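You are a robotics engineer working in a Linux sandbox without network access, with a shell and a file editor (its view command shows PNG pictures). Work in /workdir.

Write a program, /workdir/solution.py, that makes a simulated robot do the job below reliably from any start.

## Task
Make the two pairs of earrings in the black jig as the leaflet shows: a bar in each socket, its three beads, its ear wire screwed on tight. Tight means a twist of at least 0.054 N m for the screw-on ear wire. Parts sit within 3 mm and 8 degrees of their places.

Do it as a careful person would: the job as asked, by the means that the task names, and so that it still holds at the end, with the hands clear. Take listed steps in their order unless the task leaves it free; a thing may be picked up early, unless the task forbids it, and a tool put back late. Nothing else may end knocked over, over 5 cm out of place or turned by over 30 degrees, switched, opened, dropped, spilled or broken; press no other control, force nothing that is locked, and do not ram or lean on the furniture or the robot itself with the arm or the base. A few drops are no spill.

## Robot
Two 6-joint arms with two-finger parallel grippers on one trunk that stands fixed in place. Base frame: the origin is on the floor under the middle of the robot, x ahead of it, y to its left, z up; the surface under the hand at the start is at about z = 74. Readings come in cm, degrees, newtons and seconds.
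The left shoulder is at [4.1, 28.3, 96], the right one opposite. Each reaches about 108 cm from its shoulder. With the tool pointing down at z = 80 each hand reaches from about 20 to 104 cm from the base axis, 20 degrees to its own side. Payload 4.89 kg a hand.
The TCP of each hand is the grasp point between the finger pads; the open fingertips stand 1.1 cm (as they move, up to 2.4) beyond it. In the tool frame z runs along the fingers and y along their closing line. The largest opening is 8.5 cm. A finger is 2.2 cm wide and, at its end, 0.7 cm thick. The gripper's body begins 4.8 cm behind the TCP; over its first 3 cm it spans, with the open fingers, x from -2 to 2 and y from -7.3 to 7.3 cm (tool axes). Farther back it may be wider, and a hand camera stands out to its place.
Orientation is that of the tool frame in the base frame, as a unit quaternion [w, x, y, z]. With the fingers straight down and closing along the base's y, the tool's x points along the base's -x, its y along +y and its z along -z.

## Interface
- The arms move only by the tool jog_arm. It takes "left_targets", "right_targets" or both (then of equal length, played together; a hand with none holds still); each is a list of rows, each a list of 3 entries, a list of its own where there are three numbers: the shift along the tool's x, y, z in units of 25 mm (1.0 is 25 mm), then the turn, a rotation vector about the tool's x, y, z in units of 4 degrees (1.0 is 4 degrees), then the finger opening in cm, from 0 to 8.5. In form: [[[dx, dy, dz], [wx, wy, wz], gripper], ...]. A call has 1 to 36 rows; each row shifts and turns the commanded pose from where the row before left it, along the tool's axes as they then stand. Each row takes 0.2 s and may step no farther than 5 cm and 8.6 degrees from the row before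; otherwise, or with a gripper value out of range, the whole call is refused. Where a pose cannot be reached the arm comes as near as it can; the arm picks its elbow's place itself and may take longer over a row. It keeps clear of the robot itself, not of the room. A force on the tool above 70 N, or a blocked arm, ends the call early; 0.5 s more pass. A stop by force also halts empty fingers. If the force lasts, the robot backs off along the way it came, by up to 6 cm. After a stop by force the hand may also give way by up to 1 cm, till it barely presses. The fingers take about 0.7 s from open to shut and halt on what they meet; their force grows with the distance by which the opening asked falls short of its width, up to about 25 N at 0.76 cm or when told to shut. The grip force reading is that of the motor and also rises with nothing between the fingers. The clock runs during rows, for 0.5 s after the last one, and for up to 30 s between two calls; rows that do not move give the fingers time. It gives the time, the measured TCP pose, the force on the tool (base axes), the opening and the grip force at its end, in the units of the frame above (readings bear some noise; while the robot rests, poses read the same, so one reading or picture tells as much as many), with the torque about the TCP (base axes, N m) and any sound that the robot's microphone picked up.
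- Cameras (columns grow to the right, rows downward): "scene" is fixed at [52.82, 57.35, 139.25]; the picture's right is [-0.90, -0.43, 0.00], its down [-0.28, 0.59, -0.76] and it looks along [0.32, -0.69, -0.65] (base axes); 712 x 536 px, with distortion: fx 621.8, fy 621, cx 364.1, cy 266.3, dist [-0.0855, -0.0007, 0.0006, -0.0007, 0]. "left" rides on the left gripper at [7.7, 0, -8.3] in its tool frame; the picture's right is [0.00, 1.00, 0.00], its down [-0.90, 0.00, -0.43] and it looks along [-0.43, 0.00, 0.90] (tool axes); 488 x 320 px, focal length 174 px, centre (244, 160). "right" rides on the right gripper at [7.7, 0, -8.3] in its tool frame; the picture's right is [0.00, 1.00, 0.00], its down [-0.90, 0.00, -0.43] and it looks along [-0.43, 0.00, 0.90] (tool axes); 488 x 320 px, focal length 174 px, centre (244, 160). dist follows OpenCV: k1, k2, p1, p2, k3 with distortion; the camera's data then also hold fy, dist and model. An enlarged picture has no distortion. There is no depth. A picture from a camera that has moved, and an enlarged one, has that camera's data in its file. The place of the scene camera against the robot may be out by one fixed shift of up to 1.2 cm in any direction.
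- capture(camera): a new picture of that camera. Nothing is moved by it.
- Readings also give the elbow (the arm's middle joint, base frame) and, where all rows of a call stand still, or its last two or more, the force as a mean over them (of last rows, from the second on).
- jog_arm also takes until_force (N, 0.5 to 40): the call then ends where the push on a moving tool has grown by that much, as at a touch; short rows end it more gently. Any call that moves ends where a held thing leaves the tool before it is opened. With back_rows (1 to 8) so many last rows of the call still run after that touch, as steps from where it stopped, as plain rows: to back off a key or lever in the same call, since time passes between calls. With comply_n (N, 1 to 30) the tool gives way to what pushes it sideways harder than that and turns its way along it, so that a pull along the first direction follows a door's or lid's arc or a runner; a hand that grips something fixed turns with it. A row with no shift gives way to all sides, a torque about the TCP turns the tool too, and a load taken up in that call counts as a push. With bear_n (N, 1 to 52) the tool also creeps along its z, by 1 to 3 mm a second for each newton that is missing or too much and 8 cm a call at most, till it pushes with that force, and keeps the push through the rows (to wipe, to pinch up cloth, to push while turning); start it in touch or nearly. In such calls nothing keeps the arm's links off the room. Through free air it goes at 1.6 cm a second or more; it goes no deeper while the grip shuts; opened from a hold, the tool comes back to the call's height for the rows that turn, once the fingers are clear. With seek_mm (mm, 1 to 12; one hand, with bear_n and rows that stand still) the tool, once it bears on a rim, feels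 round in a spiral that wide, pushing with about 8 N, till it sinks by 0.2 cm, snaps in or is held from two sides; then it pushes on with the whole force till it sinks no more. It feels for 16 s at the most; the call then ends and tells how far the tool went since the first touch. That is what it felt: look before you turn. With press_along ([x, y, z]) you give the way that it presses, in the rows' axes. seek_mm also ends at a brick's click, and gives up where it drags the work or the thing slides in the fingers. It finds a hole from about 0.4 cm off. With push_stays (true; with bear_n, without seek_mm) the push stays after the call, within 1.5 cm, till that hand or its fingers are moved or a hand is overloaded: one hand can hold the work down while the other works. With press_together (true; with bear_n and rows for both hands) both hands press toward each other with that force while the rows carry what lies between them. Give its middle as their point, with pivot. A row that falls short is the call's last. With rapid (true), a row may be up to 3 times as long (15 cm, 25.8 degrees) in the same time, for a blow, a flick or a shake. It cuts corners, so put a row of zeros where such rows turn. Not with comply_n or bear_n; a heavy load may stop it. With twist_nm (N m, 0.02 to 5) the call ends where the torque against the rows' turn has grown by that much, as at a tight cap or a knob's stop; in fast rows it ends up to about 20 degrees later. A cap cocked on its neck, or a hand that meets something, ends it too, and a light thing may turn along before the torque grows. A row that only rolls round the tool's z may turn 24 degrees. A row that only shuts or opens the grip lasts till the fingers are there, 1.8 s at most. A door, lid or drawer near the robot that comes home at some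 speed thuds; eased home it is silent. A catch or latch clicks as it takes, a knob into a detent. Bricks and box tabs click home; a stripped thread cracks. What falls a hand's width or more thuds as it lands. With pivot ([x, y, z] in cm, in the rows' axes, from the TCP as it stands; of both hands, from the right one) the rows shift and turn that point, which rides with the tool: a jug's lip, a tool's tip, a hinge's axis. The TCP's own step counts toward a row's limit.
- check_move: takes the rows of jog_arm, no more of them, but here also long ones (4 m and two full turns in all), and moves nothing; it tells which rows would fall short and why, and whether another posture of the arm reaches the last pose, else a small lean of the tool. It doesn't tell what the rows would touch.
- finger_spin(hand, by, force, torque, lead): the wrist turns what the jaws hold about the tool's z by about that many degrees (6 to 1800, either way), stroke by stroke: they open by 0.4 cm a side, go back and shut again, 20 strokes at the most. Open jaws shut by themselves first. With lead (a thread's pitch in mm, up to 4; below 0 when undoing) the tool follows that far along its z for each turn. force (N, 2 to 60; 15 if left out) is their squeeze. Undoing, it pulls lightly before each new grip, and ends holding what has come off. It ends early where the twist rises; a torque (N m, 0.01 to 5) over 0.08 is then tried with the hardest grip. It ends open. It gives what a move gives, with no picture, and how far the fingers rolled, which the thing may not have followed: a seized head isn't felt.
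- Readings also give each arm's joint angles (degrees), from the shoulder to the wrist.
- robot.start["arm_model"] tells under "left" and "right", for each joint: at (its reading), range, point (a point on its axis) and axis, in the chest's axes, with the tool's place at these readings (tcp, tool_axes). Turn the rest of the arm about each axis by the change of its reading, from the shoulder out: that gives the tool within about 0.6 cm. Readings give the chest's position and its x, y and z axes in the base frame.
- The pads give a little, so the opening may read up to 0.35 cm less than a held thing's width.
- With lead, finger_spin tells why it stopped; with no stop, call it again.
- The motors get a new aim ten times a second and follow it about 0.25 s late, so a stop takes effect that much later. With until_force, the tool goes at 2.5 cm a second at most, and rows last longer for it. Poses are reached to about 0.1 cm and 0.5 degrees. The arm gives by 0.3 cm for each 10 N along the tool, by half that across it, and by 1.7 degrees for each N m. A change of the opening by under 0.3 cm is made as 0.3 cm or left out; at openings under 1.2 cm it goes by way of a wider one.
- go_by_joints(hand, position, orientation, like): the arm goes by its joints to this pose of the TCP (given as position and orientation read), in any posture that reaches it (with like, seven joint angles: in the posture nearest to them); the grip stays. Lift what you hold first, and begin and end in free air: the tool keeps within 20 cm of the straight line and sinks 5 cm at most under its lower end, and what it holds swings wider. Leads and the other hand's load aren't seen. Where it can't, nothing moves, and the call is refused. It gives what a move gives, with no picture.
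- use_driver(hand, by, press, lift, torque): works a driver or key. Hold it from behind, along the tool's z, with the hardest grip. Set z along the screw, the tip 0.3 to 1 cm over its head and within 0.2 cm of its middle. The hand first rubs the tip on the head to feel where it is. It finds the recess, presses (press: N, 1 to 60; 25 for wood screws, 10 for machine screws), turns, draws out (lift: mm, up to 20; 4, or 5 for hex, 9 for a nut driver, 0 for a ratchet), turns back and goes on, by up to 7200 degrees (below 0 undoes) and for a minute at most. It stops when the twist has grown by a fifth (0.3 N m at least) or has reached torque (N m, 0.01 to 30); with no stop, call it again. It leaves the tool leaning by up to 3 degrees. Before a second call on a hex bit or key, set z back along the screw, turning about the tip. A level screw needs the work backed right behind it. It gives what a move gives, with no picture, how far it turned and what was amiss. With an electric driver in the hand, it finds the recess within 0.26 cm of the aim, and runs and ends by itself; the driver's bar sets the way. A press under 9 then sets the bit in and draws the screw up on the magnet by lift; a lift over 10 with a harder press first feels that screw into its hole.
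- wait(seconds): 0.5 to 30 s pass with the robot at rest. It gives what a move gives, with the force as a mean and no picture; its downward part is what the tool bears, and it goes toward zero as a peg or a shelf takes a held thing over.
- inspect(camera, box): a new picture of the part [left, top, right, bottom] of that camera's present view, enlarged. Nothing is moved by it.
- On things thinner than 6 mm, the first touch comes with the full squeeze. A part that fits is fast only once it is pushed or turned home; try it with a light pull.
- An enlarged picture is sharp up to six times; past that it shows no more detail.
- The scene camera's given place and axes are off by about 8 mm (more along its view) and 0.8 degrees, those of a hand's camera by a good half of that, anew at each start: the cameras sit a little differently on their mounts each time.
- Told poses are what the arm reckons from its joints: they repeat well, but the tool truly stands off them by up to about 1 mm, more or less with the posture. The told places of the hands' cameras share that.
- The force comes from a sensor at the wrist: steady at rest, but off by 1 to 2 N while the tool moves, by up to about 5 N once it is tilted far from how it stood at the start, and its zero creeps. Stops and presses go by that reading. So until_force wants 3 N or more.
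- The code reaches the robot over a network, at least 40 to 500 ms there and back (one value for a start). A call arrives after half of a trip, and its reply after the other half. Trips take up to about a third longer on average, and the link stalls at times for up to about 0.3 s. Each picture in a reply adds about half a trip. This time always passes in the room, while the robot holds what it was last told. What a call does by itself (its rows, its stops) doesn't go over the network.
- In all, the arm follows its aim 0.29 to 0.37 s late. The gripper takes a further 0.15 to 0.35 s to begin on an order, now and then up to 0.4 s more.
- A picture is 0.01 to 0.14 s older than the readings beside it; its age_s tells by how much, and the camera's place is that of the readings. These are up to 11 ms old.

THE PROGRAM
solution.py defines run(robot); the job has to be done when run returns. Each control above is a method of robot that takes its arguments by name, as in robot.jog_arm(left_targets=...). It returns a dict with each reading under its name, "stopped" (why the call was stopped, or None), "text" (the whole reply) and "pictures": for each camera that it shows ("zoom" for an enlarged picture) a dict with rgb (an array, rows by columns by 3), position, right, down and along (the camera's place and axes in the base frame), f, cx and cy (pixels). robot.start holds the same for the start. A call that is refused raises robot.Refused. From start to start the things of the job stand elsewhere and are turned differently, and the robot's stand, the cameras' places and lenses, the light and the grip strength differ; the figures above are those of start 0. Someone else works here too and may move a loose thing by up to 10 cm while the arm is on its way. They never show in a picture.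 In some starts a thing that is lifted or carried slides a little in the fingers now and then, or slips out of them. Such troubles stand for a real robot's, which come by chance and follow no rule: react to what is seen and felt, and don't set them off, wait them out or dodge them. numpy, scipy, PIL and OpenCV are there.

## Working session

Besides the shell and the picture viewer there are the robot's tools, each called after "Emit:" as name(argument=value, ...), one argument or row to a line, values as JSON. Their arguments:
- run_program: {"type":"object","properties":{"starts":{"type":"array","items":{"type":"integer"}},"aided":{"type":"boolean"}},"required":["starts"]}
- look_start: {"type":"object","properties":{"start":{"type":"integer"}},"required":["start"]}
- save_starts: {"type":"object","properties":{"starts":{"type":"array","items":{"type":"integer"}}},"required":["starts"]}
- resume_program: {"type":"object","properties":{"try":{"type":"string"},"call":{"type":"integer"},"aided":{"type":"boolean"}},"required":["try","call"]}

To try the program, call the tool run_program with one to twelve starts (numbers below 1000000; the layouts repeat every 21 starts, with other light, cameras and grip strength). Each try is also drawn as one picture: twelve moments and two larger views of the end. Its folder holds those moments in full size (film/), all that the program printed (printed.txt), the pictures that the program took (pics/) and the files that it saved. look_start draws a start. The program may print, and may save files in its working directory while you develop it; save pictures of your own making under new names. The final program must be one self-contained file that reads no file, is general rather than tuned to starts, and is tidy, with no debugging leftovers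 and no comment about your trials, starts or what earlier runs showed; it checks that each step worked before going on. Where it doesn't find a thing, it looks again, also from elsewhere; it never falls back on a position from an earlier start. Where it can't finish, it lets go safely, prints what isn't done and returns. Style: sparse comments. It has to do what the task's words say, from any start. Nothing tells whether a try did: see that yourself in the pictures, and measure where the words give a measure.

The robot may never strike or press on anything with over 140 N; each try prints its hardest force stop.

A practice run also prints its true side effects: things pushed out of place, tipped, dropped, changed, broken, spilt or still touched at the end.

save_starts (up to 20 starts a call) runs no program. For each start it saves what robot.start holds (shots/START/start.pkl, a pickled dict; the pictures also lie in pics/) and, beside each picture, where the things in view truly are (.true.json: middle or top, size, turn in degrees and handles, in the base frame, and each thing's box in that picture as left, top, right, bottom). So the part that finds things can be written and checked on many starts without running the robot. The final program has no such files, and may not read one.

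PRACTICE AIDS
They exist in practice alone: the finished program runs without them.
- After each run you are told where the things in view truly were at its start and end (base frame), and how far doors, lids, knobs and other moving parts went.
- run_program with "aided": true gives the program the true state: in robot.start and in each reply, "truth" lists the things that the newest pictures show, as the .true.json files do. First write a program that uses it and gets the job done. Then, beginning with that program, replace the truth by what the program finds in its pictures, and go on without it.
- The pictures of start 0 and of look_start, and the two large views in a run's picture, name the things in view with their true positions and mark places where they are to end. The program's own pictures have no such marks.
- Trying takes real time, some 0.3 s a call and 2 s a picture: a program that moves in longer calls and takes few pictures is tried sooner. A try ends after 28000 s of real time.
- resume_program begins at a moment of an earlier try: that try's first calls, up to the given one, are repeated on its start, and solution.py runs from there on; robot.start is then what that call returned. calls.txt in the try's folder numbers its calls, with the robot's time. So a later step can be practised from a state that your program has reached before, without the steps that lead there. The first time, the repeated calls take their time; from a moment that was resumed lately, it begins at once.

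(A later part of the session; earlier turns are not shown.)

```bash
cd /workdir; cat src/h_plan.py
```

```text
def leaning(point, in_tool, yaw, tilt):
    return Pose.holding(point, in_tool, yaw, tilt * heading(yaw))


def top_up(held):
    """A held bead with the end that faces the hand counted as its top."""
    return Part(held.name, held.centre, held.R @ turn([180 * (held.kind.either_way and held.R[2, 2] > 0), 0, 0]))


def erecting(held, point, yaw):
    """The pose in which the held part stands upright at the point."""
    axis = Pose(point, yaw).R @ held.R[:, 2]
    return Pose.holding(point, held.centre, yaw, unit(axis * [1, 1, 0]) * angle(axis, UP))


def place_of(step, socket):
    return np.array([0, SOCKETS[socket], STEPS[step][1]])


def slide(step):
    """How far a part goes down from where it meets the socket, or the bar's tip."""
    return (.55 if step == 0 else BAR_TIP + KINDS[STEPS[step][0][0]].shape.height(np.eye(3))) - STEPS[step][1]


def crowding(room):
    return 5 * max(.55 - room, 0)


def placing(bench, arm, held, socket, near_yaw=None):
    """The best pose in which the held part sits in its place, as (cost, pose); None if there is none."""
    step, held = len(bench.stacks[socket]), top_up(held)
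    seat, balls = place_of(step, socket), bench.balls(bench.stacks[socket])
    level = erecting(held, seat, 0)
    if norm(level.lean) > (56 if near_yaw is None else 60):
        return None
    # The bar's hexagon has to match the socket's, and the first bead's flats face along the row for the hand that will hold it.
    phase, period = ((0, 60), (22.5, 45), (0, 15))[min(step, 2)]
    first = phase - bearing(held.out_of(level).R[:, 0])
    best = None
    for yaw in first + np.arange(0, 360, period):
        pose = erecting(held, seat, yaw)
        if bench.allows(arm, pose) and arm.reaches(pose.moved((slide(step) + .9) * UP), LEAST_BEND - 3):
            pose, roll, bend, _ = arm.solve(pose)
            room = gap(pose, held.kind.width + 1.4, balls)
            cost = crowding(room) + abs(roll) / 400 + max(20 - bend, 0) / 15 + (norm(level.lean) / 45) ** 2 + max(-level.lean[0], 0) / 90
            cost += 0 if near_yaw is None else abs(pose.yaw - near_yaw) / 20
            if room > .2 and (best is None or cost < best[0]):
                best = cost, pose
    return best


@dataclass
class Grasp:
    cost: float
    arm: Arm
    pose: Pose
    width: float
    opening: float
    seat: Pose = None


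def holds_on(part):
    """Where the fingers can close on a part, as (point, yaws, width, how far off the pads' middle the point may be).

    All but the first only serve to lay it elsewhere."""
    kind, axis, both = part.kind, part.R[:, 2], np.array([0, 180])
    if axis[2] > (.995 if kind is BAR else .96):
        yield part.centre + 3 * axis * (kind is BAR), bearing(part.R[:, 0]) + np.array(kind.grips), kind.width, .8
        if kind is WIRE:
            yield part.centre + part.R @ (.475, 0, 1.6), bearing(part.R[:, 0]) + np.arange(0, 360, 15), 1.15, .7
        return
    if kind is BAR:
        for along, width in ((3, kind.width), (1.7, kind.width), (4, kind.width), (0, 1.4)):
            yield part.centre + along * axis, bearing(axis) + both, width, .8
    else:
        yield part.centre, bearing(axis) + both, kind.width, .8
    whole = part.points()
    pieces = [whole] if kind.either_way else [whole, whole[norm(whole - part.centre) < .9]]
    for points, yaw in product(pieces, bearing(axis) + np.arange(18, 170, 12)):
        depths = points @ heading(yaw + 90)
        a, b = points[depths > depths.max() - .03].mean(0), points[depths < depths.min() + .03].mean(0)
        skew = abs((a - b) @ heading(yaw))
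        if angle(unit(a - b), heading(yaw + 90)) < 24 and skew < 1.3:
            yield np.r_[(a + b)[:2] / 2, min(a[2], b[2])], yaw + both, np.ptp(depths), .92 - skew / 2
    if kind is WIRE:
        yield part.centre + part.R @ (.475, 0, 1.9), bearing(axis) + both, 1.05, .8


def grasps(bench, part, point, yaws, width, leeway):
    """The ways to close the fingers on that point, as (least cost, Grasp), the handiest first."""
    floor = floor_at(part.centre)
    floor = max(floor + np.clip(part.centre[2] - part.kind.shape.height(part.R) - floor, -.15, .15), floor_at(point) - .15)
    tip, ways = FINGERTIP - max(width - 1.3, 0) ** 2 / 30, []
    for tilt, edge, depth in product((0, 6, 12, 20, 28, 36, 45, 52), (0, .62 * leeway, leeway), (.6, .45, .32, .2, .08)):
        lean = np.radians(tilt)
        low = point[2] - floor - depth * np.cos(lean) - (1.1 - edge) * np.sin(lean)
        if low > .13 and (part.R[2, 2] > .96 or depth > .15):
            cost = (tilt / 45) ** 2 + tilt / 90 + .9 * edge + .3 / (depth + .1) * (.6 - depth)
            ways += [(cost + .3 * (side > 0 < tilt), side * tilt, (side * edge, 0, tip - depth))
                     for side in ((1, -1) if tilt or edge else (1,))]
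    balls, outline = bench.balls([part]), part.points()[::3]
    balls, outline = balls[apart(balls[:, :3], part.centre) < 26], np.c_[outline, np.zeros(len(outline))]
    for least, tilt, in_tool in sorted(ways):
        for arm, yaw in product(bench.arms, yaws):
            pose = leaning(point, in_tool, yaw, tilt)
            if not arm.reaches(pose.moved(hover_height(part) * UP), LEAST_BEND - 3):
                continue
            if not part.kind.either_way and gap(pose, width + .3, outline) < (.13 if part.kind is WIRE else .05):
                continue
            room, opening = max((min(gap(pose, width + slack, balls), slack / 1.8), width + slack) for slack in (1.3, .9, .5))
            room = min(room, gap(pose, width, balls) + .03)
            tips = corners(np.array([(-1.1, -opening / 2 - .7, tip), (1.1, opening / 2 + .7, tip)])) @ pose.R.T + pose.p
            if room > .06 and (tips[:, 2] > floor_at(tips) - .05).all() and bench.allows(arm, pose):
                pose, roll, bend, _ = arm.solve(pose)
                cost = least + crowding(room) + abs(roll) / 400 + max(20 - bend, 0) / 15 + apart(point, arm.base) / 40 - 1.2
                yield least, Grasp(cost, arm, pose, width, max(opening, 1.3))


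def hover_height(part):
    return 3.6 if part.kind in (BAR, WIRE) and part.R[2, 2] > .9 else 2.6


def standing_tilt(held):
    """The hand's tilt at which a held bar can be stood on the tray, where it rights itself; None if there is none."""
    tilt = np.clip(erecting(held, UP, 0).lean[0], -54, 54)
    pose = leaning(.55 * UP, held.centre, 0, tilt)
    return tilt if held.kind is BAR and angle(pose.R @ held.R[:, 2], UP) < 10 and (pose.p + pose.R @ CAMERA)[2] > 2.5 else None


def plan(bench, part, socket, tried):
    """The best grasp from which the part can go straight to its place, or else any that can lay it elsewhere."""
    direct, any_way, known = None, None, {}
    for rank, hold in enumerate(holds_on(part)):
        for least, grasp in grasps(bench, part, *hold):
            if direct and (rank or least + .3 > direct.cost):
                return direct
            if rank and any_way and least > any_way.cost:
                break
            failures = sum(apart(grasp.pose.p, old.p) < 1.5 and abs(wrap(grasp.pose.yaw - old.yaw, 180)) < 20 for old in tried)
            if failures > 1:
                continue
            held = part.into(grasp.pose)
            grasp.cost += 2 * failures + bool(rank) + 2 * (part.kind is WIRE and grasp.width < WIRE.width)
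            grasp.cost += 4 * (part.kind is BAR and standing_tilt(held) is None)
            if any_way is None or grasp.cost < any_way.cost:
                any_way = grasp
            head_hidden = part.kind is BAR and held.centre[0] + .62 * (held.centre[2] - FINGERTIP) < 1.35
            if rank or head_hidden or direct and grasp.cost > direct.cost:
                continue
            key = grasp.arm, *np.round(top_up(held).R[:, 2], 1), part.kind is BAR and round(bearing(held.R[:, 0]) % 60 / 4)
            if key not in known:
                known[key] = placing(bench, grasp.arm, held, socket)
            if known[key] and (direct is None or grasp.cost + known[key][0] < direct.cost):
                direct = replace(grasp, cost=grasp.cost + known[key][0], seat=known[key][1])
    return direct or any_way


def dragging(bench, part):
    """The arm, the pose and the way by which shut fingertips can draw a hemmed-in part into the open."""
    balls, own = bench.balls([part]), part.balls()[:, None]
    balls = balls[apart(balls[:, :3], part.centre) < 26]
    top = part.centre + (part.kind.shape.height(part.R) - .1) * UP
    proud = balls[balls[:, 2] + balls[:, 3] > floor_at(part.centre) + .2]

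    def worth(way):
        """The room that the part has along the way, and that a hand has round its end."""
        passage = min((norm(own[..., :3] + share * way - proud[:, :3]) - own[..., 3] - proud[:, 3]).min() for share in (.3, .6, 1))
        openness = (apart(proud[:, :3], part.centre + way) - .5 * (proud[:, 2] - top[2]).clip(0, 7)).min()
        return 4 * min(passage, .1) + min(openness, 3) - way[0] / 8

    ways, options = [(worth(way), way) for way in 1.8 * heading(np.arange(0, 360, 15))], []
    touches = [(0, 0), (0, .9), (0, -.9), (-8, -1), (12, 1), (24, 1), (40, 1.1), (55, 1.1)]
    for arm, yaw, (tilt, edge), side in product(bench.arms, range(0, 360, 15), touches, (0, .3, -.3, .55, -.55)):
        pose = leaning(top, (edge, side, FINGERTIP), yaw, tilt)
        clear = gap(pose, 0, balls)
        if clear > .02 and bench.allows(arm, pose):
            pose, roll, _, _ = arm.solve(pose)
            cost = crowding(clear + .3) + abs(tilt) / 40 + abs(edge) / 2 + abs(side) + abs(roll) / 400 + apart(top, arm.base) / 80
            options += [(cost - value + abs(pose.R[:, 1] @ way) / 8, arm, pose, way) for value, way in ways]
    for _, arm, pose, way in sorted(options, key=lambda option: option[0]):
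        passed = map(pose.moved, (.5 * UP - 2 * pose.R[:, 2], .5 * UP, way / 2, way))
        if all(gap(place, 0, balls) > .02 and bench.allows(arm, place) for place in passed):
            return arm, pose, way
    raise LookupError(f'the {part.name} cannot be grasped')


def laying(bench, arm, held, tilt):
    """A pose that puts the held part on a free patch of the tray: a bar upright if it can, else the top toward the robot."""
    balls = bench.balls()
    toward_robot = bearing(bench.arms[0].base + bench.arms[1].base)
    options = []
    for lean in (standing_tilt(held), tilt, 0):
        for x, y, yaw in product((-7, -9.5, -12), np.arange(-9, 10, 3), range(0, 360, 20)) if lean is not None else ():
            part = held.out_of(leaning((x, y, 0), held.centre, yaw, lean))
            part.centre[2] = TRAY + part.kind.shape.height(part.R)
            pose = leaning(part.centre, held.centre, yaw, lean)
            if bench.allows(arm, pose):
                room = min(gap(pose, arm.opening + 1.6, balls) + 1.5, (apart(balls[:, :3], part.centre) - balls[:, 3]).min(), 4.5)
                astray = abs(wrap(bearing(part.R[:, 2]) - toward_robot)) / 60 * (part.R[2, 2] < .9)
                if room > 1.7:
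                    options.append((room - astray - abs(arm.solve(pose)[1]) / 200 - abs(y) / 30, pose))
        if options:
            return max(options, key=lambda option: option[0])[1]
    raise Trouble('there is nowhere to lay the part')
```

```bash
cd /workdir; cat src/i_handle.py src/j_screw.py src/k_run.py
```

```text
def near_turns(part):
    """The part's own turn, and those that a slight roll about its axis would give."""
    rolls = range(-20, 21, 10) if part.kind in (WIRE, BAR) else range(-18, 25, 6) if part.kind is BEAD else [0]
    return [part.R @ turn([0, 0, roll]) for roll in rolls]


def span(part):
    """The middle and the width of a picture that shows the whole part."""
    return part.centre + part.R[:, 2] * {BAR: 1.5, WIRE: 1}.get(part.kind, 0), 8 if part.kind in (BAR, WIRE) else 5.5


def recheck(arm, part, turns=None, others=(), radius=.4, view=None, slack=IN_PLACE):
    """Looks at a part where it should be; gives a score and the part as seen."""
    view = view or arm.inspect(*span(part))
    score, centre, R = fit_part(part.kind, [view], part.centre, radius, slack, None, turns or near_turns(part), others, .06)
    note('  re', part.name, round(score, 2), centre - part.centre, round(angle(R[:, 2], part.R[:, 2])), part=(part.name, part.centre, part.R), found=(centre, R), quiet=True)  #DBG
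    return score, Part(part.name, centre, R, True)


def holds(arm):
    return arm.opening > .03


def review_load(arm, leeway=.27):
    """Sees how the part lies in the fingers; tells whether it is there, and has not slid too far to be placed."""
    part = arm.load.out_of(arm.pose)
    cocks = (-10, 0, 10) if part.kind in (RONDELLE, BEAD) else (0,)
    others = [turn(arm.R @ [cock, pitch, 0]) @ R for cock, pitch, R in product(cocks, range(-32, 33, 8), near_turns(part))]
    score, seen = recheck(arm, part, others=others * (part.kind is not BAR), radius=.9, slack=arm.R @ IN_FINGERS)
    note('held', round(score, 2), seen.into(arm.pose).centre - arm.load.centre, np.degrees(seen.into(arm.pose).R[:2, 2] - arm.load.R[:2, 2]), quiet=True)  #DBG
    if score > .42:
        arm.load = seen.into(arm.pose)
    return score > .42 and norm(seen.centre - part.centre) < leeway and angle(seen.R[:, 2], part.R[:, 2]) < 17


def pick(bench, part, grasp):
    arm = grasp.arm
    bench.park(bench.other(arm))
    arm.grip = grasp.opening
    bench.travel(arm, grasp.pose.moved(hover_height(part) * UP))
    score, seen = recheck(arm, part)
    part.seen = False
    if score < .8 * part.kind.sure:
        raise Trouble(f'the {part.name} is not where it was')
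    goal, part.centre = grasp.pose.moved(seen.centre - part.centre), seen.centre
    arm.go(goal.moved(1.4 * UP), settle=1)
    arm.trim(goal.p + 1.4 * UP)
    if arm.feel((goal.p[2] - arm.p[2]) * UP, step=.25):
        blocked = arm.p[2] > goal.p[2] + .3
        arm.shift((hover_height(part) if blocked else .12) * UP)
        if blocked:
            raise Trouble(f'a finger met something on its way to the {part.name}')
    arm.set_grip(0)
    note('grip', part.name, arm.name, arm.opening, arm.p - goal.p, quiet=True)  #DBG
    least = .7 * grasp.width - .03 if grasp.seat else .03
    if not least < arm.opening < grasp.width + .22 or apart(arm.p, goal.p) > .3:
        arm.set_grip(grasp.opening)
        arm.shift(hover_height(part) * UP)
        raise Trouble(f'the fingers did not close on the {part.name}')
    bench.loose.remove(part)
    arm.load = part.into(arm.pose)
    arm.load.centre[1] = part.into(goal).centre[1]
    arm.load.centre[2] -= .1 * part.kind.either_way
    balls = bench.balls()
    arm.go(arm.pose.moved(max([hover_height(part) * UP, *ring(1.3, hover_height(part), 8)], key=lambda lift: sum(
        min(gap(arm.pose.moved(share * lift), arm.opening, balls, arm.load), .3) for share in (.3, .6, 1)))))


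def drag(bench, part):
    arm, pose, way = dragging(bench, part)
    above, back = pose.moved(.5 * UP), -2 * pose.R[:, 2]
    bench.park(bench.other(arm))
    arm.grip, part.seen = 0, False
    bench.travel(arm, above.moved(back))
    arm.trim(above.p + back)
    if not arm.feel(-back, 3, .25) and arm.feel(-UP, 3, .1):
        note('drag', part.name, arm.name, arm.p - pose.p, way, pose.lean, arm.force)  #DBG
        arm.shift(way, .3, bear_n=4, press_along=(-arm.R[2]).tolist())
        note('dragged', arm.p - pose.p, arm.force, arm.reply['stopped'])  #DBG
        part.centre = part.centre + way / 2
    arm.go(arm.pose.moved(.5 * UP), arm.pose.moved(.5 * UP + back))
    arm.grip = 3


def let_go(arm):
    """Opens, draws back along the fingers, and gives the part as it was left."""
    part, width, arm.load = arm.load.out_of(arm.pose), arm.opening, None
    if part.kind is WIRE:
        # The hook's end may rest on a finger's edge, which would drag it along in opening.
        arm.set_grip(width + .35)
        arm.shift(-.6 * arm.R[:, 2] * [1, 1, 0])
    arm.set_grip(width + (1.6 if part.kind is WIRE else 1.3))
    back = arm.pose.moved(-1.5 * arm.R[:, 2])
    top = max(part.balls()[:, 2].max(), BAR_TIP if on_jig(part.centre) else TABLE)
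    arm.go(back, arm.within_reach(back.at_height(max(back.p[2] + .5, top + FINGERTIP + .7))), settle=1)
    return part


def lay_down(bench, arm, tilt):
    pose = laying(bench, arm, arm.load, tilt)
    bench.travel(arm, pose.moved(2.5 * UP))
    arm.shift(-1.5 * UP)
    arm.feel(-1.5 * UP)
    bench.loose.append(let_go(arm))


def sight_target(bench, arm, socket, slack=IN_PLACE):
    """A score, and how far from its due place this camera sees the socket or the top of its stack."""
    stack, mouth = bench.stacks[socket], np.array([0, SOCKETS[socket], 0])
    for part in stack[:-3:-1]:
        view = arm.inspect(*span(part))
        view.hide(arm.load.out_of(arm.pose).points(), 2)
        score, seen = recheck(arm, part, view=view, slack=slack)
        if score > .5 or part is stack[-2:][0]:
            return score, seen.centre - part.centre
    score, centre, _ = fit_shape(SOCKET, [arm.inspect(mouth, 5.5)], mouth, .4, [np.eye(3)], IN_PLACE, None, 8 * np.eye(3))
    note('  socket', round(score, 2), centre - mouth, quiet=True)  #DBG
    return score, centre - mouth


def has_caught(bench, arm, socket):
    """Lifts the ear wire a little; if the beads come along it is on the thread, and is set down again."""
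    first, before = sight_target(bench, arm, socket, LIFTED)
    z0 = arm.p[2]  #DBG
    arm.shift(.4 * UP)
    second, after = sight_target(bench, arm, socket, LIFTED)
    note('caught?', round(first, 2), round(second, 2), round(after[2] - before[2], 2), 'of', round(arm.p[2] - z0, 2), 'lean', round(norm(arm.pose.lean)))  #DBG
    caught = after[2] - before[2] > .17 or min(first, second) < .35
    if caught:
        arm.feel(-.8 * UP, 4, .08)
    return caught


def push_home(bench, arm, socket, seat):
    """Lowers the held part gently, and more firmly once it is on the bar; tells whether it may be let go."""
    way = slide(len(bench.stacks[socket]))
    touched, entered = arm.feel(-1.1 * UP, 4, .08), way - (.7 if way > 1 else .35)
    for force, step in ((6, .25), (10, .1)):
        short = arm.p[2] - seat.p[2]
        note('  push', touched, round(short, 2), arm.force, quiet=True)  #DBG
        if short > .3 and (short < entered or not touched):
            touched = arm.feel(-(short + .8) * UP, force, step)
    short = arm.p[2] - seat.p[2]
    note('push', arm.load.name, touched, round(short, 2), (arm.p - seat.p)[:2], arm.force, quiet=touched and abs(short) < .2 and arm.load.kind is not WIRE)  #DBG
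    if not holds(arm):
        raise Trouble('the part left the fingers')
    if arm.load.kind is WIRE:
        return touched and 0 < short < .23 or has_caught(bench, arm, socket)
    if touched and abs(short) < (.3 if way > 1 else .23):
        return True
    place = arm.load.out_of(seat).centre
    return short < entered and review_load(arm) and apart(arm.load.out_of(arm.pose).centre, place) < .3


def insert(bench, arm, socket, seat, leeway):
    """Takes the held part to its place and pushes it home; tells whether it was left there."""
    step = len(bench.stacks[socket])
    bench.travel(arm, seat.moved((slide(step) + .9) * UP))
    for ahead, aside in ((0, 0), (1, 0), (-1, 0), (0, 1), (0, -1), (1.7, 0), (-1.7, 0)):
        found = review_load(arm, leeway) and placing(bench, arm, arm.load, socket, arm.pose.yaw)
        score, offset = sight_target(bench, arm, socket)
        bench.in_doubt = score < .4
        if bench.in_doubt or not found:
            return False
        # A leaning hand holds an ear wire a little nearer than it seems.
        seat = found[1].moved(offset + found[1].lean / 900 * (arm.load.kind is WIRE))
        nudge = (.07 if step == 0 else .12) * (ahead * heading(seat.yaw) + aside * heading(seat.yaw + 90))
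        start = seat.moved(nudge + (slide(step) + .3) * UP)
        if angle(start.R[:, 2], arm.R[:, 2]) > 4:
            arm.go(start.moved(.6 * UP))
        arm.go(start, settle=1)
        arm.trim(start.p)
        if push_home(bench, arm, socket, seat):
            part = let_go(arm)
            bench.stacks[socket].append(Part(part.name, place_of(step, socket), upright(part.R)))
            return True
        arm.shift((start.p[2] + .6 - arm.p[2]) * UP)
    bench.in_doubt = True
    return False


def confirm(bench, arm, socket):
    """Checks that the stack's top part sits in its place, from another side too if in doubt; else takes it off the list."""
    top = bench.stacks[socket][-1]
    askew = attitudes([10, 20], range(0, 360, 45), top.kind.spins[::2]) if top.kind is BAR else ()
    for yaw in (None, 0, 60, -60):
        view = arm.inspect(*span(top)) if yaw is None else bench.look(arm, *span(top), 17, yaw, 25, 10)
        if view:
            score, seen = recheck(arm, top, top.kind.standing, askew, view=view)
            if score > .78 * top.kind.sure and norm(seen.centre - top.centre) < .25 and seen.R[2, 2] > .99:
                top.R = upright(seen.R)
                return True
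    bench.stacks[socket].pop()
    return False


def look_again(bench, part):
    """Brings the list up to date where the part was last; tells whether it is still there."""
    if part not in bench.loose:
        bench.loose.append(part)
    found = examine(bench, part.centre, part.name)
    bench.loose.remove(part)
    register(bench, found)
    return found and found.name == part.name


def supply(bench, name, socket, tried):
    """A loose part of that name, seen from close; one that has failed again and again comes last."""
    place = np.array([0, SOCKETS[socket], 0])
    for _ in range(8):
        if name not in [part.name for part in bench.loose]:
            survey(bench, place, thorough=True)
        choice = [part for part in bench.loose if part.name == name]
        if not choice:
            break
        part = min(choice, key=lambda part: (sum(apart(part.centre, pose.p) < 2.5 for pose in tried) // 3,
                                             norm(part.centre - place - (0, 3 * place[1], 0))))
        if part.seen:
            return part
        if not look_again(bench, part):
            note('not there', name, part.centre)  #DBG
            survey(bench, part.centre)
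    raise LookupError(f'no {name} is to be found')


def add_part(bench, socket):
    step, tried, leeway = len(bench.stacks[socket]), [], .27
    name, place = STEPS[step][0][socket], place_of(step, socket)
    for _ in range(14):
        part = supply(bench, name, socket, tried)
        grasp = plan(bench, part, socket, tried)
        if grasp is None:
            drag(bench, part)
            continue
        arm, tilt = grasp.arm, grasp.pose.lean @ heading(grasp.pose.yaw)
        note('plan', name, socket, arm.name, part.centre, f'lies {angle(part.R[:, 2], UP):.0f} tilt {tilt:.0f}', part.into(grasp.pose).centre, grasp.opening, f'{grasp.cost:.1f}', grasp.seat and (round(grasp.seat.yaw), round(norm(grasp.seat.lean))), 't', arm.reply['time_s'], quiet=bool(grasp.seat))  #DBG
        try:
            pick(bench, part, grasp)
            if grasp.seat and insert(bench, arm, socket, grasp.seat, leeway):
                if confirm(bench, arm, socket):
                    return
                raise Trouble(f'the {name} did not stay in its place')
            note('LAY DOWN', name, socket)  #DBG
            lay_down(bench, arm, tilt)
            leeway += .07 * bool(grasp.seat)
            if bench.in_doubt:
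                relocate(bench)
                bench.in_doubt = False
                if bench.stacks[socket] and not confirm(bench, arm, socket):
                    return
        except Trouble:
            note('TROUBLE', name, socket, _tb.format_exc().splitlines()[-1], arm.reply['stopped'], arm.opening)  #DBG
            tried.append(grasp.pose)
            if arm.load:
                arm.set_grip(0)
                if holds(arm):
                    lay_down(bench, arm, tilt)
            arm.load, hand = None, arm.p
            if name in missing(bench) and apart(hand, place) < 4:  # it may have dropped into its place
                bench.stacks[socket].append(Part(name, place, np.eye(3)))
                if confirm(bench, arm, socket):
                    return
            if name in missing(bench) and apart(hand, part.centre) < 8:
                look_again(bench, part)
            survey(bench, hand)
    raise LookupError(f'the {name} would not go into its place')


def bracing(socket, yaw=0):
    return leaning((0, SOCKETS[socket], STEPS[1][1]), (.2, 0, 1.8), yaw, 57)


def turning(socket, yaw, lean):
    return Pose.holding((0, SOCKETS[socket], STEPS[4][1]), (0, 0, FINGERTIP - .5), yaw, lean)


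def roles(bench, socket):
    """The arm that turns the ear wire, the lean that it needs to reach it, and the arm that holds the bar."""
    options = []
    for arm, lean in product(bench.arms, np.arange(0, 6, .5)):
        pose = turning(socket, bearing(-arm.base), lean * arm.outward(place_of(4, socket)))
        if arm.reaches(pose, LEAST_BEND) and bench.allows(bench.other(arm), bracing(socket)):
            options.append((lean - min(arm.solve(pose)[2], 40) / 100 + (arm.base[0] < bench.other(arm).base[0] - 30), arm, pose.lean))
    if not options:
        raise LookupError('the arms do not reach the earring')
    _, arm, lean = min(options, key=lambda option: option[0])
    return arm, lean, bench.other(arm)


def brace(bench, arm, socket):
    """Takes the first bead by its flats, since the socket alone would let the earring spin."""
    pose, bead = bracing(socket), bench.stacks[socket][1]
    arm.grip = 3
    bench.travel(arm, pose.moved([-3.5, 0, 1]))
    score, seen = recheck(arm, bead, BEAD.standing)
    if score < .35:
        raise Trouble('the first bead is not in its place')
    pose = arm.solve(pose.moved((seen.centre - bead.centre) * [0, .5, 0]))[0]
    arm.go(pose.moved([-1.5, 0, 0]), pose, settle=1)
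    arm.trim(pose.p)
    arm.set_grip(0)
    note('brace', arm.name, arm.opening, arm.force, arm.squeeze, round(bearing(seen.R[:, 0])), quiet=True)  #DBG
    if not 1.3 < arm.opening < 1.7:
        raise Trouble('the fingers did not close on the first bead')


def take_cap(bench, arm, socket, lean):
    """Brings the open fingers down round the ear wire's cap, with room in the wrist for half a turn."""
    wire = bench.stacks[socket][-1]

    def pose():
        yaw = bearing(wire.R[:, 0])
        level, roll, _, _ = arm.solve(turning(socket, yaw, lean))
        return turning(socket, level.yaw - roll + np.clip(wrap(roll - 97, 180) + 97, 25, 169), lean)

    arm.grip = 2.7
    bench.travel(arm, arm.within_reach(pose().moved(5 * UP)))
    score, seen = recheck(arm, wire, WIRE.standing)
    if score < .42:
        raise Trouble('the ear wire is not on its bar')
    wire.R = upright(seen.R)
    goal = pose()
    arm.go(arm.within_reach(goal.moved(3.4 * UP)), goal.moved(1.2 * UP), settle=1)
    arm.trim(goal.p + 1.2 * UP)
    if arm.feel(-1.2 * UP, step=.3):
        raise Trouble('a finger met the ear wire')


def rolling(arm, by, rate):
    count = int(abs(by) / rate) + 1
    return [((0, 0, 0), (0, 0, by / count), arm.grip)] * count


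def seated(arm, zero, twist):
    """Turns on in small steps; tells whether the ear wire stands up to that twist."""
    for _ in range(5):
        note('  twist', round(arm.twist - zero, 3), arm.opening, round(arm.pose.yaw), arm.reply['stopped'] and arm.reply['stopped'][:17], quiet=True)  #DBG
        if not arm.reply['stopped'] and arm.twist - zero > (twist if arm.opening < 1.3 else TIGHT):
            return True
        arm.jog(rolling(arm, 5.5, 3) + arm.still(2))
    return False


def screw(arm, quick_strokes):
    """Turns the ear wire in half turns, which keep its hook between the pads, till it is tight."""
    for stroke in range(22):
        zero, end = arm.twist, arm.pose.yaw - 180
        arm.set_grip(0)
        if not 1 < arm.opening < 1.5:
            raise Trouble('the fingers are not on the cap')
        twist = np.clip(.006 * arm.squeeze, 1.5 * TIGHT, 3 * TIGHT)
        while arm.pose.yaw > end + 4:
            ran = arm.jog(rolling(arm, arm.pose.yaw - end, 21 if stroke < quick_strokes else 6) + arm.still(2), twist_nm=twist)
            note('  stroke', stroke, ran, round(arm.twist - zero, 3), round(zero, 2), arm.opening, arm.force, quiet=True)  #DBG
            if (not ran or arm.twist - zero > twist) and seated(arm, zero, twist):
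                note('tight', stroke, round(end + 180 - arm.pose.yaw), round(arm.twist - zero, 3), arm.opening, 't', arm.reply['time_s'])  #DBG
                return
            if arm.opening > 1.5 or not arm.reaches(arm.pose, 0):
                raise Trouble('the cap slips in the fingers')
        arm.grip = 2.7
        if not arm.jog(arm.still() + rolling(arm, -180, 23) + arm.still(2)):
            raise Trouble('the hand was stopped while screwing')
    raise Trouble('the ear wire does not get tight')


def tighten(bench, socket, quick_strokes):
    arm, lean, helper = roles(bench, socket)
    wire = bench.stacks[socket][-1]
    bench.park(arm)
    hook = None
    try:
        brace(bench, helper, socket)
        take_cap(bench, arm, socket, lean)
        hook = bearing(wire.R[:, 0]) - arm.pose.yaw
        screw(arm, quick_strokes)
    finally:
        if arm.p[2] < 9:
            arm.set_grip(2.7)
            arm.go(arm.within_reach(arm.pose.moved(6 * UP)))
        if hook is not None:
            wire.R = turn([0, 0, arm.pose.yaw + hook])
            # Screwing has dragged the bar to the end of its play in the socket.
            helper.go(helper.solve(bracing(socket, 7).moved(helper.p - bracing(socket).p))[0], settle=1)
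        if apart(helper.p, wire.centre) < 3:
            helper.set_grip(3)
            helper.go(helper.pose.moved([-3.5, 0, 1]))
    return arm


def finish(bench, socket, quick_strokes):
    try:
        if confirm(bench, tighten(bench, socket, quick_strokes), socket):
            bench.tight.add(socket)
    except Trouble:
        note('TROUBLE tighten', socket, _tb.format_exc()[-120:])  #DBG
        relocate(bench)
        confirm(bench, bench.nearest_arm(np.zeros(3)), socket)


def withdraw(bench):
    """Lays down what is still held and takes both hands clear."""
    for arm in sorted(bench.arms, key=lambda arm: -arm.p[2]):
        try:
            if arm.load:
                lay_down(bench, arm, 0)
            bench.park(arm)
        except (Trouble, arm.robot.Refused):
            arm.load = None
            arm.set_grip(3)
            arm.shift(-8 * arm.R[:, 2], until_force=10)


def assemble(bench):
    """Takes the leaflet's steps in order, going back where a part is found to have left its place."""
    for _ in range(32):
        unfinished = [socket for socket in range(len(SOCKETS)) if socket not in bench.tight]
        unfinished = [socket for socket in unfinished if socket in ONLY]  #DBG
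        if not unfinished:
            return
        socket = min(unfinished, key=lambda socket: min(len(bench.stacks[socket]), len(STEPS) - 1))
        fresh = len(bench.stacks[socket]) < len(STEPS)
        try:
            if fresh:
                add_part(bench, socket)
            if len(bench.stacks[socket]) == len(STEPS):
                finish(bench, socket, FREE_STROKES if fresh else 0)
        except Trouble:
            note('TROUBLE outer', _tb.format_exc()[-400:])  #DBG
            withdraw(bench)
    raise LookupError('too many tries failed')


def undone(bench):
    for socket in range(len(SOCKETS)):
        if not bench or socket not in bench.tight:
            parts = [names[socket] for names, _ in STEPS[len(bench.stacks[socket]) if bench else 0:]]
            yield f'earring {socket + 1}: ' + ', '.join(parts + ['tightening'])


def run(robot):
    bench = None
    try:
        jig = find_jig(robot)
        bench = Bench([Arm(robot, name, jig) for name in ('left', 'right')])
        for arm in bench.arms:
            calibrate(bench, arm)
        locate_leaflet(bench)
        survey(bench)
        survey(bench, np.zeros(3))
        note('survey', 'missing', missing(bench), 't', bench.arms[0].reply['time_s'])  #DBG
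        assemble(bench)
    except (Trouble, LookupError, robot.Refused) as trouble:
        note(_tb.format_exc()[-700:])  #DBG
        print(f'Stopped because {trouble}. Not done:', '; '.join(undone(bench)))
    if bench:
        withdraw(bench)
```

```bash
cd /workdir; ls runs/041_start65 runs/041_start65/film; wc -l runs/041_start65/notes.txt; grep -n -E '^\[?(28[0-9]|29[0-9]|3[0-9][0-9]|4[0-2][0-9])' runs/041_start65/notes.txt | head -5; head -5 runs/041_start65/notes.txt
```

```text
runs/041_start65:
calls.txt
film
film.png
log.pkl
notes.txt
pics
printed.txt
solution.py

runs/041_start65/film:
00_0s.png
01_40s.png
02_90s.png
03_157s.png
04_253s.png
05_394s.png
06_647s.png
07_815s.png
08_1003s.png
09_1240s.png
10_1537s.png
11_1890s.png
484 runs/041_start65/notes.txt
138:280   push True -0.05 [-0.9 -0.5  0.5]
139:280 push rondelle True -0.05 [0.05 0.02] [-0.9 -0.5  0.5]
140:283   re rondelle 0.74 [ 0.01  0.11 -0.  ] 0
141:283 plan rondelle 2 right [-16.03 -16.85  -1.22] lies 0 tilt 0 [0.8  0.   2.18] 2.1 1.9 (15, 0) t 459.8
142:286   re rondelle 0.79 [0.03 0.07 0.  ] 0
18 cal left [84.13 -0.13 76.36] 0.03 [-0.2   0.08 -0.35  0.21 -0.23  0.74] 1.0
35 cal right [84.2  -0.28 76.36] -0.11 [ 0.06 -0.34  0.08  0.54 -0.09 -0.95] 0.99
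37 leaflet [18.2   3.2  -2.48] 1.400000000000004 0.9
39 spot [  6.5 -30.8] teal teal
41 spot [ -2.3 -33.4] purple purple
```

```bash
cd /workdir; cat dev/wrap.py; cat w/pcs.py; cat w/calls.py; cat w/t_why.py
```

```text
import pickle as _pk, time as _tm, traceback as _tb
class _Rec:
    def __init__(s, robot):
        s.r, s.start, s.Refused, s.log = robot, robot.start, robot.Refused, []
        s.add('start', {}, robot.start)
    def add(s, name, kw, reply):
        d = dict(reply, real=_tm.time())
        d['pictures'] = {k: dict(p, rgb=cv2.imencode('.png', np.asarray(p['rgb']), [cv2.IMWRITE_PNG_COMPRESSION, 1])[1]) for k, p in (reply.get('pictures') or {}).items()}
        s.log.append((name, kw, d))
    def tag(s, *a, **k):
        s.log.append(('tag', k, a))
    def __getattr__(s, name):
        def call(**kw):
            reply = getattr(s.r, name)(**kw)
            s.add(name, kw, reply)
            s.last = reply
            return reply
        return call
_NOTES = []
def note(*a, quiet=False, **k):
    text = ' '.join(str(x) for x in a)
    n = sum(l[0] != 'tag' for l in REC.log) - 1 if hasattr(REC, 'add') else REC.i - 1
    REC.tag(*[x if isinstance(x, (str, int, float, np.ndarray)) else str(x) for x in a], **k)
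    _NOTES.append(f'{n} {text}')
    if not quiet or not hasattr(REC, 'add'): print(n, text)
_run = run
def run(robot):
    global REC
    np.set_printoptions(precision=2, suppress=True, linewidth=200)
    REC = _Rec(robot)
    t0 = _tm.time()
    try:
        _run(REC)
    except Exception:
        print(_tb.format_exc()[-1500:])
    finally:
        open('notes.txt', 'w').write('\n'.join(_NOTES) + '\n')
        _pk.dump(REC.log, open('log.pkl', 'wb'))
        print('calls', sum(l[0] != 'tag' for l in REC.log), 'real', round(_tm.time() - t0), 'cpu', round(_tm.process_time()))
# pcs.py cols scale run_start:call ...
exec(open('/workdir/w/lib.py').read())
ims=[]
for a in sys.argv[3:]:
    r,cs=a.split(':'); n=tuple(map(int,r.split('_'))); L=[l for l in load(n) if l[0]!='tag']
    m={i:l for i,l in enumerate(L) if l[0] in('inspect','capture')}
    for c in map(int,cs.split(',')):
        c=min(m,key=lambda k:abs(k-c)); p=list(dec(m[c][2])['pictures'].values())[0]
        im=cv2.resize(np.ascontiguousarray(p['rgb'][...,::-1]),(488,320)); cv2.putText(im,f's{n[1]} {c}',(4,22),0,.8,(0,0,255),2); ims.append(im)
mont(ims,int(sys.argv[1]),'/workdir/w/m1.png',float(sys.argv[2]))
exec(open('/workdir/w/lib.py').read())
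r=sys.argv[1].split('_'); L=[l for l in load((int(r[0]),int(r[1]))) if l[0]!='tag']
for i in range(int(sys.argv[2]),int(sys.argv[3])+1):
    n,kw,d=L[i]
    if n=='inspect': print(i,'inspect'); continue
    arm='left' if 'left_targets' in kw else 'right'; rows=kw.get(arm+'_targets',[])
    extra={k:v for k,v in kw.items() if 'targets' not in k and v}
    print(i,arm[0],len(rows),'g',rows[-1][2],extra or '','t',d['time_s'],np.array(d[arm+'_position']),'F',np.array(d[arm+'_wrist_force']),'M',np.array(d[arm+'_moment']),'o',d[arm+'_opening'],d['stopped'] or '',[l for l in d['text'].splitlines() if 'sound' in l.lower() or 'hear' in l.lower()] or '')
exec(open('/workdir/w/lib.py').read())
for a in sys.argv[1:]:
    r,c=a.split(':'); n=tuple(map(int,r.split('_')))
    st=[s for s in states(n) if s['call']==int(c)][0]; b=bench_of(n,st); p=b.loose[st['part']]
    t=time.time(); g=plan(b,p,st['socket'],[])
    print(a,p.name,p.centre,p.R[:,2],p.R[:,0],[len(s) for s in b.stacks],g and (g.arm.name,round(g.cost,1),round(g.pose.yaw),g.pose.lean,p.into(g.pose).centre,round(g.width,2),bool(g.seat)),f'{time.time()-t:.0f}s')
    if not g:
        try: arm,q,w=dragging(b,p); print('   drag',arm.name,round(q.yaw),q.lean,p.into(q).centre,w)
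        except LookupError: print('   no drag')
        balls=b.balls([p])
        for point,yaws,width,lee in holds_on(p):
            best=[]
            for tilt,edge,depth,yaw in product((-52,-36,-20,-6,0,6,20,36,52),(-lee,0,lee),(.08,.2,.45),yaws):
                q=leaning(point,(edge,0,FINGERTIP-depth),yaw,tilt)
                best.append((round(gap(q,width+.5,balls),2),tilt,edge,depth,round(yaw),[b.allows(a,q) for a in b.arms],round(gap(q,width+.3,np.c_[p.points(),np.zeros(len(p.points()))]),2)))
            print('    ',point,round(width,2),*sorted(best,key=lambda x:-x[0])[:2])
```

```bash
cd /workdir; sed -n 141,260p runs/041_start65/notes.txt | cut -c1-190; python3 w/calls.py 41_65 284 300 | cut -c1-220
```

```text
283 plan rondelle 2 right [-16.03 -16.85  -1.22] lies 0 tilt 0 [0.8  0.   2.18] 2.1 1.9 (15, 0) t 459.8
286   re rondelle 0.79 [0.03 0.07 0.  ] 0
290 grip rondelle right 1.08 [ 0.17 -0.01  0.05]
291 TROUBLE rondelle 2 <run_path>.Trouble: the hand was stopped on its way stopped in row 1 (right hand): the held thing left the tool; the commanded pose is now the measured one 0.0
296   ex rondelle 0.42 [-17.32 -17.26  -1.15] 94 
296   ex wire 0.41 [-16.91 -15.53  -1.18] 91 
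296   ex rondelle 0.48 [-17.23 -16.42  -1.26] 78 propped
298 spot [-11.74 -15.14] pink pink
302   ex rondelle 0.26 [ -9.44 -18.2   -0.96] 90 
302   ex wire 0.23 [ -9.49 -18.52  -1.16] 0 
302 spot [ -9.64 -18.14] None None
306   ex rondelle 0.63 [-17.13 -25.81  -1.95] 92 
306   ex wire 0.57 [-17.28 -26.45  -2.02] 90 
306   ex rondelle 0.73 [-16.9  -26.78  -1.29] 88 propped
306 spot [-16.94 -26.14] None rondelle
306 plan rondelle 2 right [-18.93  -3.49  -2.11] lies 0 tilt 0 [-0.5   0.    2.18] 2.5 1.5 (15, 0) t 558.0
308   re rondelle 0.12 [ 0.04 -0.57  0.02] 0
308 TROUBLE rondelle 2 <run_path>.Trouble: the rondelle is not where it was None 2.48
312   ex rondelle 0.39 [-17.38  -3.21  -1.91] 90 
312   ex wire 0.45 [-18.65  -4.85  -1.96] 75 
312   ex rondelle 0.49 [-18.05  -2.32  -1.41] 65 propped
312 not there rondelle [-18.93  -3.49  -2.11]
318   ex rondelle 0.94 [-19.57  -0.5   -2.13] 0 
318 spot [-19.63  -0.59] None rondelle
318 plan rondelle 2 right [-19.57  -0.5   -2.13] lies 0 tilt 0 [0.   0.   2.18] 2.1 1.3 (15, 0) t 588.0
320   re rondelle 0.94 [-0.02 -0.   -0.  ] 0
323 grip rondelle right 1.2 [ 0.01 -0.02 -0.  ]
326   re rondelle 0.83 [-0.   -0.01 -0.02] 0
326 held 0.83 [ 0.   -0.01  0.02] [-0.  0.]
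327   re purple 0.63 [ 0.07 -0.01  0.01] 0
329   push False 2.07 [ 0.3 -0.3  0.1]
330   push True -0.04 [ 0.3 -0.4  1.4]
330 push rondelle True -0.04 [0.01 0.04] [ 0.3 -0.4  1.4]
333   re rondelle 0.65 [0.07 0.01 0.01] 0
341   ex rondelle 0.7 [-17.15 -25.68  -1.73] 91 
341   ex wire 0.57 [-17.28 -26.62  -2.02] 69 
341   ex rondelle 0.7 [-17.08 -25.74  -1.53] 79 propped
344 drag rondelle right [ 0.01  0.01 -0.27] [-1.8  0.   0. ] [0. 0. 0.] [ 0.  -0.2  0.4]
345 dragged [-1.84 -0.02 -0.49] [0.3 0.  0.3] None
350   ex rondelle 0.65 [-16.85 -26.81  -1.83] 87 
350   ex wire 0.61 [-17.4  -26.36  -1.27] 91 
350   ex rondelle 0.64 [-16.88 -26.79  -1.55] 86 propped
354   ex rondelle 0.71 [-17.34 -25.7   -1.64] 91 
354   ex wire 0.67 [-16.9  -26.68  -1.86] 67 
354 not there rondelle [-17.98 -25.74  -1.53]
362   ex rondelle 0.46 [-17.36 -22.7   -1.74] 89 
362   ex wire 0.44 [-17.26 -22.48  -0.71] 76 
362   ex rondelle 0.48 [-17.27 -22.55  -2.  ] 82 propped
362 spot [-18.  -23.6] None None
394   ex rondelle 0.64 [  5.4  -13.58  -1.51] 0 
394   ex wire 0.52 [  5.54 -13.41  -1.35] 0 
394   ex rondelle 0.74 [  5.43 -13.46  -1.33] 40 propped
398   ex rondelle 0.63 [  5.49 -13.69  -1.48] 0 
398   ex wire 0.52 [  5.49 -13.69  -1.44] 0 
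398   ex rondelle 0.71 [  5.51 -13.59  -1.32] 28 propped
398 spot [  5.9 -13.6] None None
402   ex rondelle 0.19 [ -4.62 -13.66  -1.39] 0 
402   ex wire 0.14 [ -4.6  -13.16  -1.18] 0 
402 spot [ -4.5 -13.4] None None
408   ex rondelle 0.22 [ -9.52 -18.19  -1.57] 0 
408   ex wire 0.18 [ -9.12 -18.27  -1.14] 0 
408 spot [ -9.5 -17.9] None None
412   ex rondelle 0.6 [-2.26 -9.06  0.16] 87 
412   ex rondelle 0.72 [-2.1  -9.06 -0.16] 86 propped
412 spot [-2.6 -9. ] None rondelle
412 spot [  0.3 -18. ] None None
412 spot [ -4.6 -18. ] None None
412 spot [  0.3 -13.4] None None
412 plan rondelle 3 right [-2.1  -9.06 -0.16] lies 86 tilt 0 [-0.91  0.    2.17] 2.721233448417593 5.6 None t 807.4
414   re rondelle 0.27 [-0.22  0.18  0.01] 0
414 TROUBLE rondelle 3 <run_path>.Trouble: the rondelle is not where it was None 2.69
418   ex rondelle 0.65 [-2.4  -8.68 -0.89] 89 
418   ex rondelle 0.67 [-2.44 -8.74 -0.68] 92 propped
422   ex rondelle 0.58 [-2.2  -9.09 -1.09] 88 
422   ex rondelle 0.64 [-2.09 -7.4  -0.11] 86 propped
426   ex rondelle 0.46 [-3.05 -8.32 -0.88] 90 
426   ex rondelle 0.54 [-2.4  -8.8  -0.68] 82 propped
426 not there rondelle [-2.1  -9.06 -0.16]
432   ex rondelle 0.26 [ -9.05 -17.62  -1.08] 91 
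432   ex wire 0.27 [-10.42 -17.08  -1.18] 71 
432 spot [ -9.4  -17.96] None None
436   ex rondelle 0.23 [ -3.98 -17.75  -1.13] 88 
436   ex wire 0.19 [ -4.14 -18.32  -1.14] 0 
436 spot [ -4.6  -17.96] None None
440   ex rondelle 0.34 [ -4.24 -13.59  -1.19] 90 
440   ex wire 0.21 [ -4.24 -13.67  -1.13] 0 
440 spot [ -4.5  -13.36] None None
444   ex rondelle 0.31 [  0.49 -18.29  -1.03] 87 
444   ex wire 0.23 [  0.75 -18.43  -1.21] 0 
444 spot [  0.3  -17.96] None None
448   ex rondelle 0.52 [ 0.16 -8.    0.  ] 90 
448   ex rondelle 0.38 [-1.06 -9.84  0.2 ] 81 propped
448 spot [-0.7  -8.26] None None
454   ex rondelle 0.6 [-2.3  -9.08  0.02] 89 
454   ex rondelle 0.54 [-2.2  -9.12 -1.23] 89 propped
458   ex rondelle 0.53 [-2.46 -8.82 -1.24] 86 
458   ex rondelle 0.6 [-2.34 -8.92 -0.07] 83 propped
462   ex rondelle 0.55 [-2.41 -8.54  0.06] 88 
462   ex rondelle 0.55 [-2.38 -8.58 -0.12] 87 propped
462 spot [-2.4 -9.1] None None
466   ex rondelle 0.24 [  0.22 -13.47  -1.07] 51 
466   ex wire 0.15 [  0.14 -13.63  -1.34] 0 
466 spot [  0.3 -13.4] None None
472   ex rondelle 0.53 [ 0.66 -9.86 -1.1 ] 89 
472   ex rondelle 0.53 [ 2.2  -9.1  -0.89] 89 propped
472 spot [ 1.9 -9.1] None None
506   ex rondelle 0.66 [  5.38 -13.56  -1.5 ] 0 
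506   ex wire 0.56 [  5.3  -13.35  -1.43] 0 
506   ex rondelle 0.72 [  5.55 -13.51  -1.7 ] 25 propped
510   ex rondelle 0.66 [  5.4  -13.48  -1.5 ] 0 
510   ex wire 0.5 [  5.4  -13.44  -1.36] 0 
510   ex rondelle 0.74 [  5.52 -13.58  -1.33] 23 propped
514   ex rondelle 0.78 [  5.53 -13.34  -1.23] 27 
514   ex wire 0.41 [  5.69 -13.41  -1.32] 0 
514   ex rondelle 0.77 [  5.53 -13.39  -1.4 ] 28 propped
514 spot [  5.7 -13.9] None None
518   ex rondelle 0.19 [ -4.53 -13.47  -1.55] 0 
518   ex wire 0.17 [ -4.53 -13.87  -0.99] 0 
518 spot [ -4.5 -13.3] None None
524   ex rondelle 0.61 [-2.   -9.77  0.26] 89 
284 l 10 g 2.54 {'rapid': True} t 521.7 [ 47.98  35.82 104.04] F [-0.9 -0.8 -1.2] M [ 0.1  -0.12 -0.01] o 2.53  
285 r 8 g 2.1 {'rapid': True} t 524.3 [ 68.8  -17.15  79.81] F [ 0.3 -0.5 -0.3] M [0.08 0.05 0.  ] o 2.05  
286 inspect
287 r 2 g 2.1  t 526.4 [ 69.01 -17.07  78.81] F [ 0.1 -0.3  0. ] M [0.05 0.02 0.  ] o 2.05  
288 r 1 g 2.1  t 527.5 [ 69.01 -17.08  78.69] F [ 0.4 -0.3  0.1] M [0.05 0.05 0.01] o 2.05  
289 r 6 g 2.1 {'until_force': 4} t 529.7 [ 69.06 -17.06  77.21] F [ 0.4 -0.4  0. ] M [0.07 0.06 0.01] o 2.05  
290 r 1 g 0.0  t 531.5 [ 69.14 -17.06  77.37] F [3.4 0.8 1. ] M [ 0.02  0.01 -0.02] o 1.08  
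291 r 1 g 0.0  t 532.8 [ 69.03 -17.11  79.82] F [ 0.1 -0.1 -0.2] M [0.01 0.03 0.01] o 0.0 stopped in row 1 (right hand): the held thing left the tool; the commanded pose is now the measured one 
292 r 1 g 0.0  t 533.9 [ 69.03 -17.09  79.84] F [ 0.  -0.3 -0.3] M [ 0.06  0.01 -0.01] o 0.0  ['heard: thud']
293 r 3 g 0.0 {'rapid': True} t 535.5 [ 74.97 -17.25  83.83] F [-0.2 -0.2  0.2] M [ 0.04 -0.03 -0.01] o 0.0  
294 inspect
295 r 3 g 0.0 {'rapid': True} t 537.7 [ 67.9  -17.02  81.84] F [ 0.3 -0.6  0.2] M [0.11 0.07 0.01] o 0.0  
296 inspect
297 r 3 g 0.0 {'rapid': True} t 544.7 [ 72.38 -17.01  91.  ] F [ 0.5 -0.2 -0.4] M [0.04 0.08 0.  ] o 0.0  
298 inspect
299 r 3 g 0.0 {'rapid': True} t 547.1 [ 81.33 -18.43  83.91] F [0.3 0.  0. ] M [0.01 0.04 0.01] o 0.0  
300 inspect
```

```bash
cd /workdir; python3 w/pcs.py 3 1 41_65:286,294,296,298,304,306; grep -n "rondelle" runs/041_start65/notes.txt | head -30 | cut -c1-170
```

```text
7:49   ex rondelle 0.9 [-18.93  -3.49  -2.11] 0 
8:49 spot [-19.   -3.5] None rondelle
9:53   ex rondelle 0.66 [-12.92  -4.42  -1.03] 92 
12:57   ex rondelle 0.84 [-16.03 -16.85  -1.22] 0 
13:57 spot [-16.3 -16.6] None rondelle
18:72   ex rondelle 0.66 [-19.34   4.67  -2.09] 88 
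21:76   ex rondelle 0.67 [-18.76  16.95  -1.88] 92 
24:80   ex rondelle 0.86 [-15.28  17.13  -1.29] 0 
25:80 spot [-15.5  16.9] None rondelle
26:84   ex rondelle 0.63 [-16.26   9.59  -1.09] 90 
30:92   ex rondelle 0.95 [-7.7  24.01 -1.26] 0 
31:92 spot [-7.8 24.1] None rondelle
121:250 plan rondelle 0 left [-7.7  24.01 -1.26] lies 0 tilt 0 [0.   0.   2.18] 2.5 1.2 (-15, 0) t 381.1
122:253   re rondelle 0.82 [-0.   -0.03  0.  ] 0
123:257 grip rondelle left 1.24 [-0.05 -0.02  0.03]
124:260   re rondelle 0.89 [0.02 0.04 0.05] 9
129:265 push rondelle True -0.12 [ 0.08 -0.11] [-0.5 -0.6  1.6]
130:268   re rondelle 0.77 [-0.01 -0.01  0.  ] 0
131:268 plan rondelle 1 left [-15.28  17.13  -1.29] lies 0 tilt 0 [0.5  0.   2.18] 2.5 1.4 (-15, 0) t 489.6
132:270   re rondelle 0.8 [-0.01 -0.   -0.  ] 0
133:273 grip rondelle left 1.24 [ 0.   -0.04  0.02]
134:276   re rondelle 0.83 [ 0.    0.05 -0.06] 2
139:280 push rondelle True -0.05 [0.05 0.02] [-0.9 -0.5  0.5]
140:283   re rondelle 0.74 [ 0.01  0.11 -0.  ] 0
141:283 plan rondelle 2 right [-16.03 -16.85  -1.22] lies 0 tilt 0 [0.8  0.   2.18] 2.1 1.9 (15, 0) t 459.8
142:286   re rondelle 0.79 [0.03 0.07 0.  ] 0
143:290 grip rondelle right 1.08 [ 0.17 -0.01  0.05]
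144:291 TROUBLE rondelle 2 <run_path>.Trouble: the hand was stopped on its way stopped in row 1 (right hand): the held thing left the tool; the commanded pose is now the 
145:296   ex rondelle 0.42 [-17.32 -17.26  -1.15] 94 
147:296   ex rondelle 0.48 [-17.23 -16.42  -1.26] 78 propped
```

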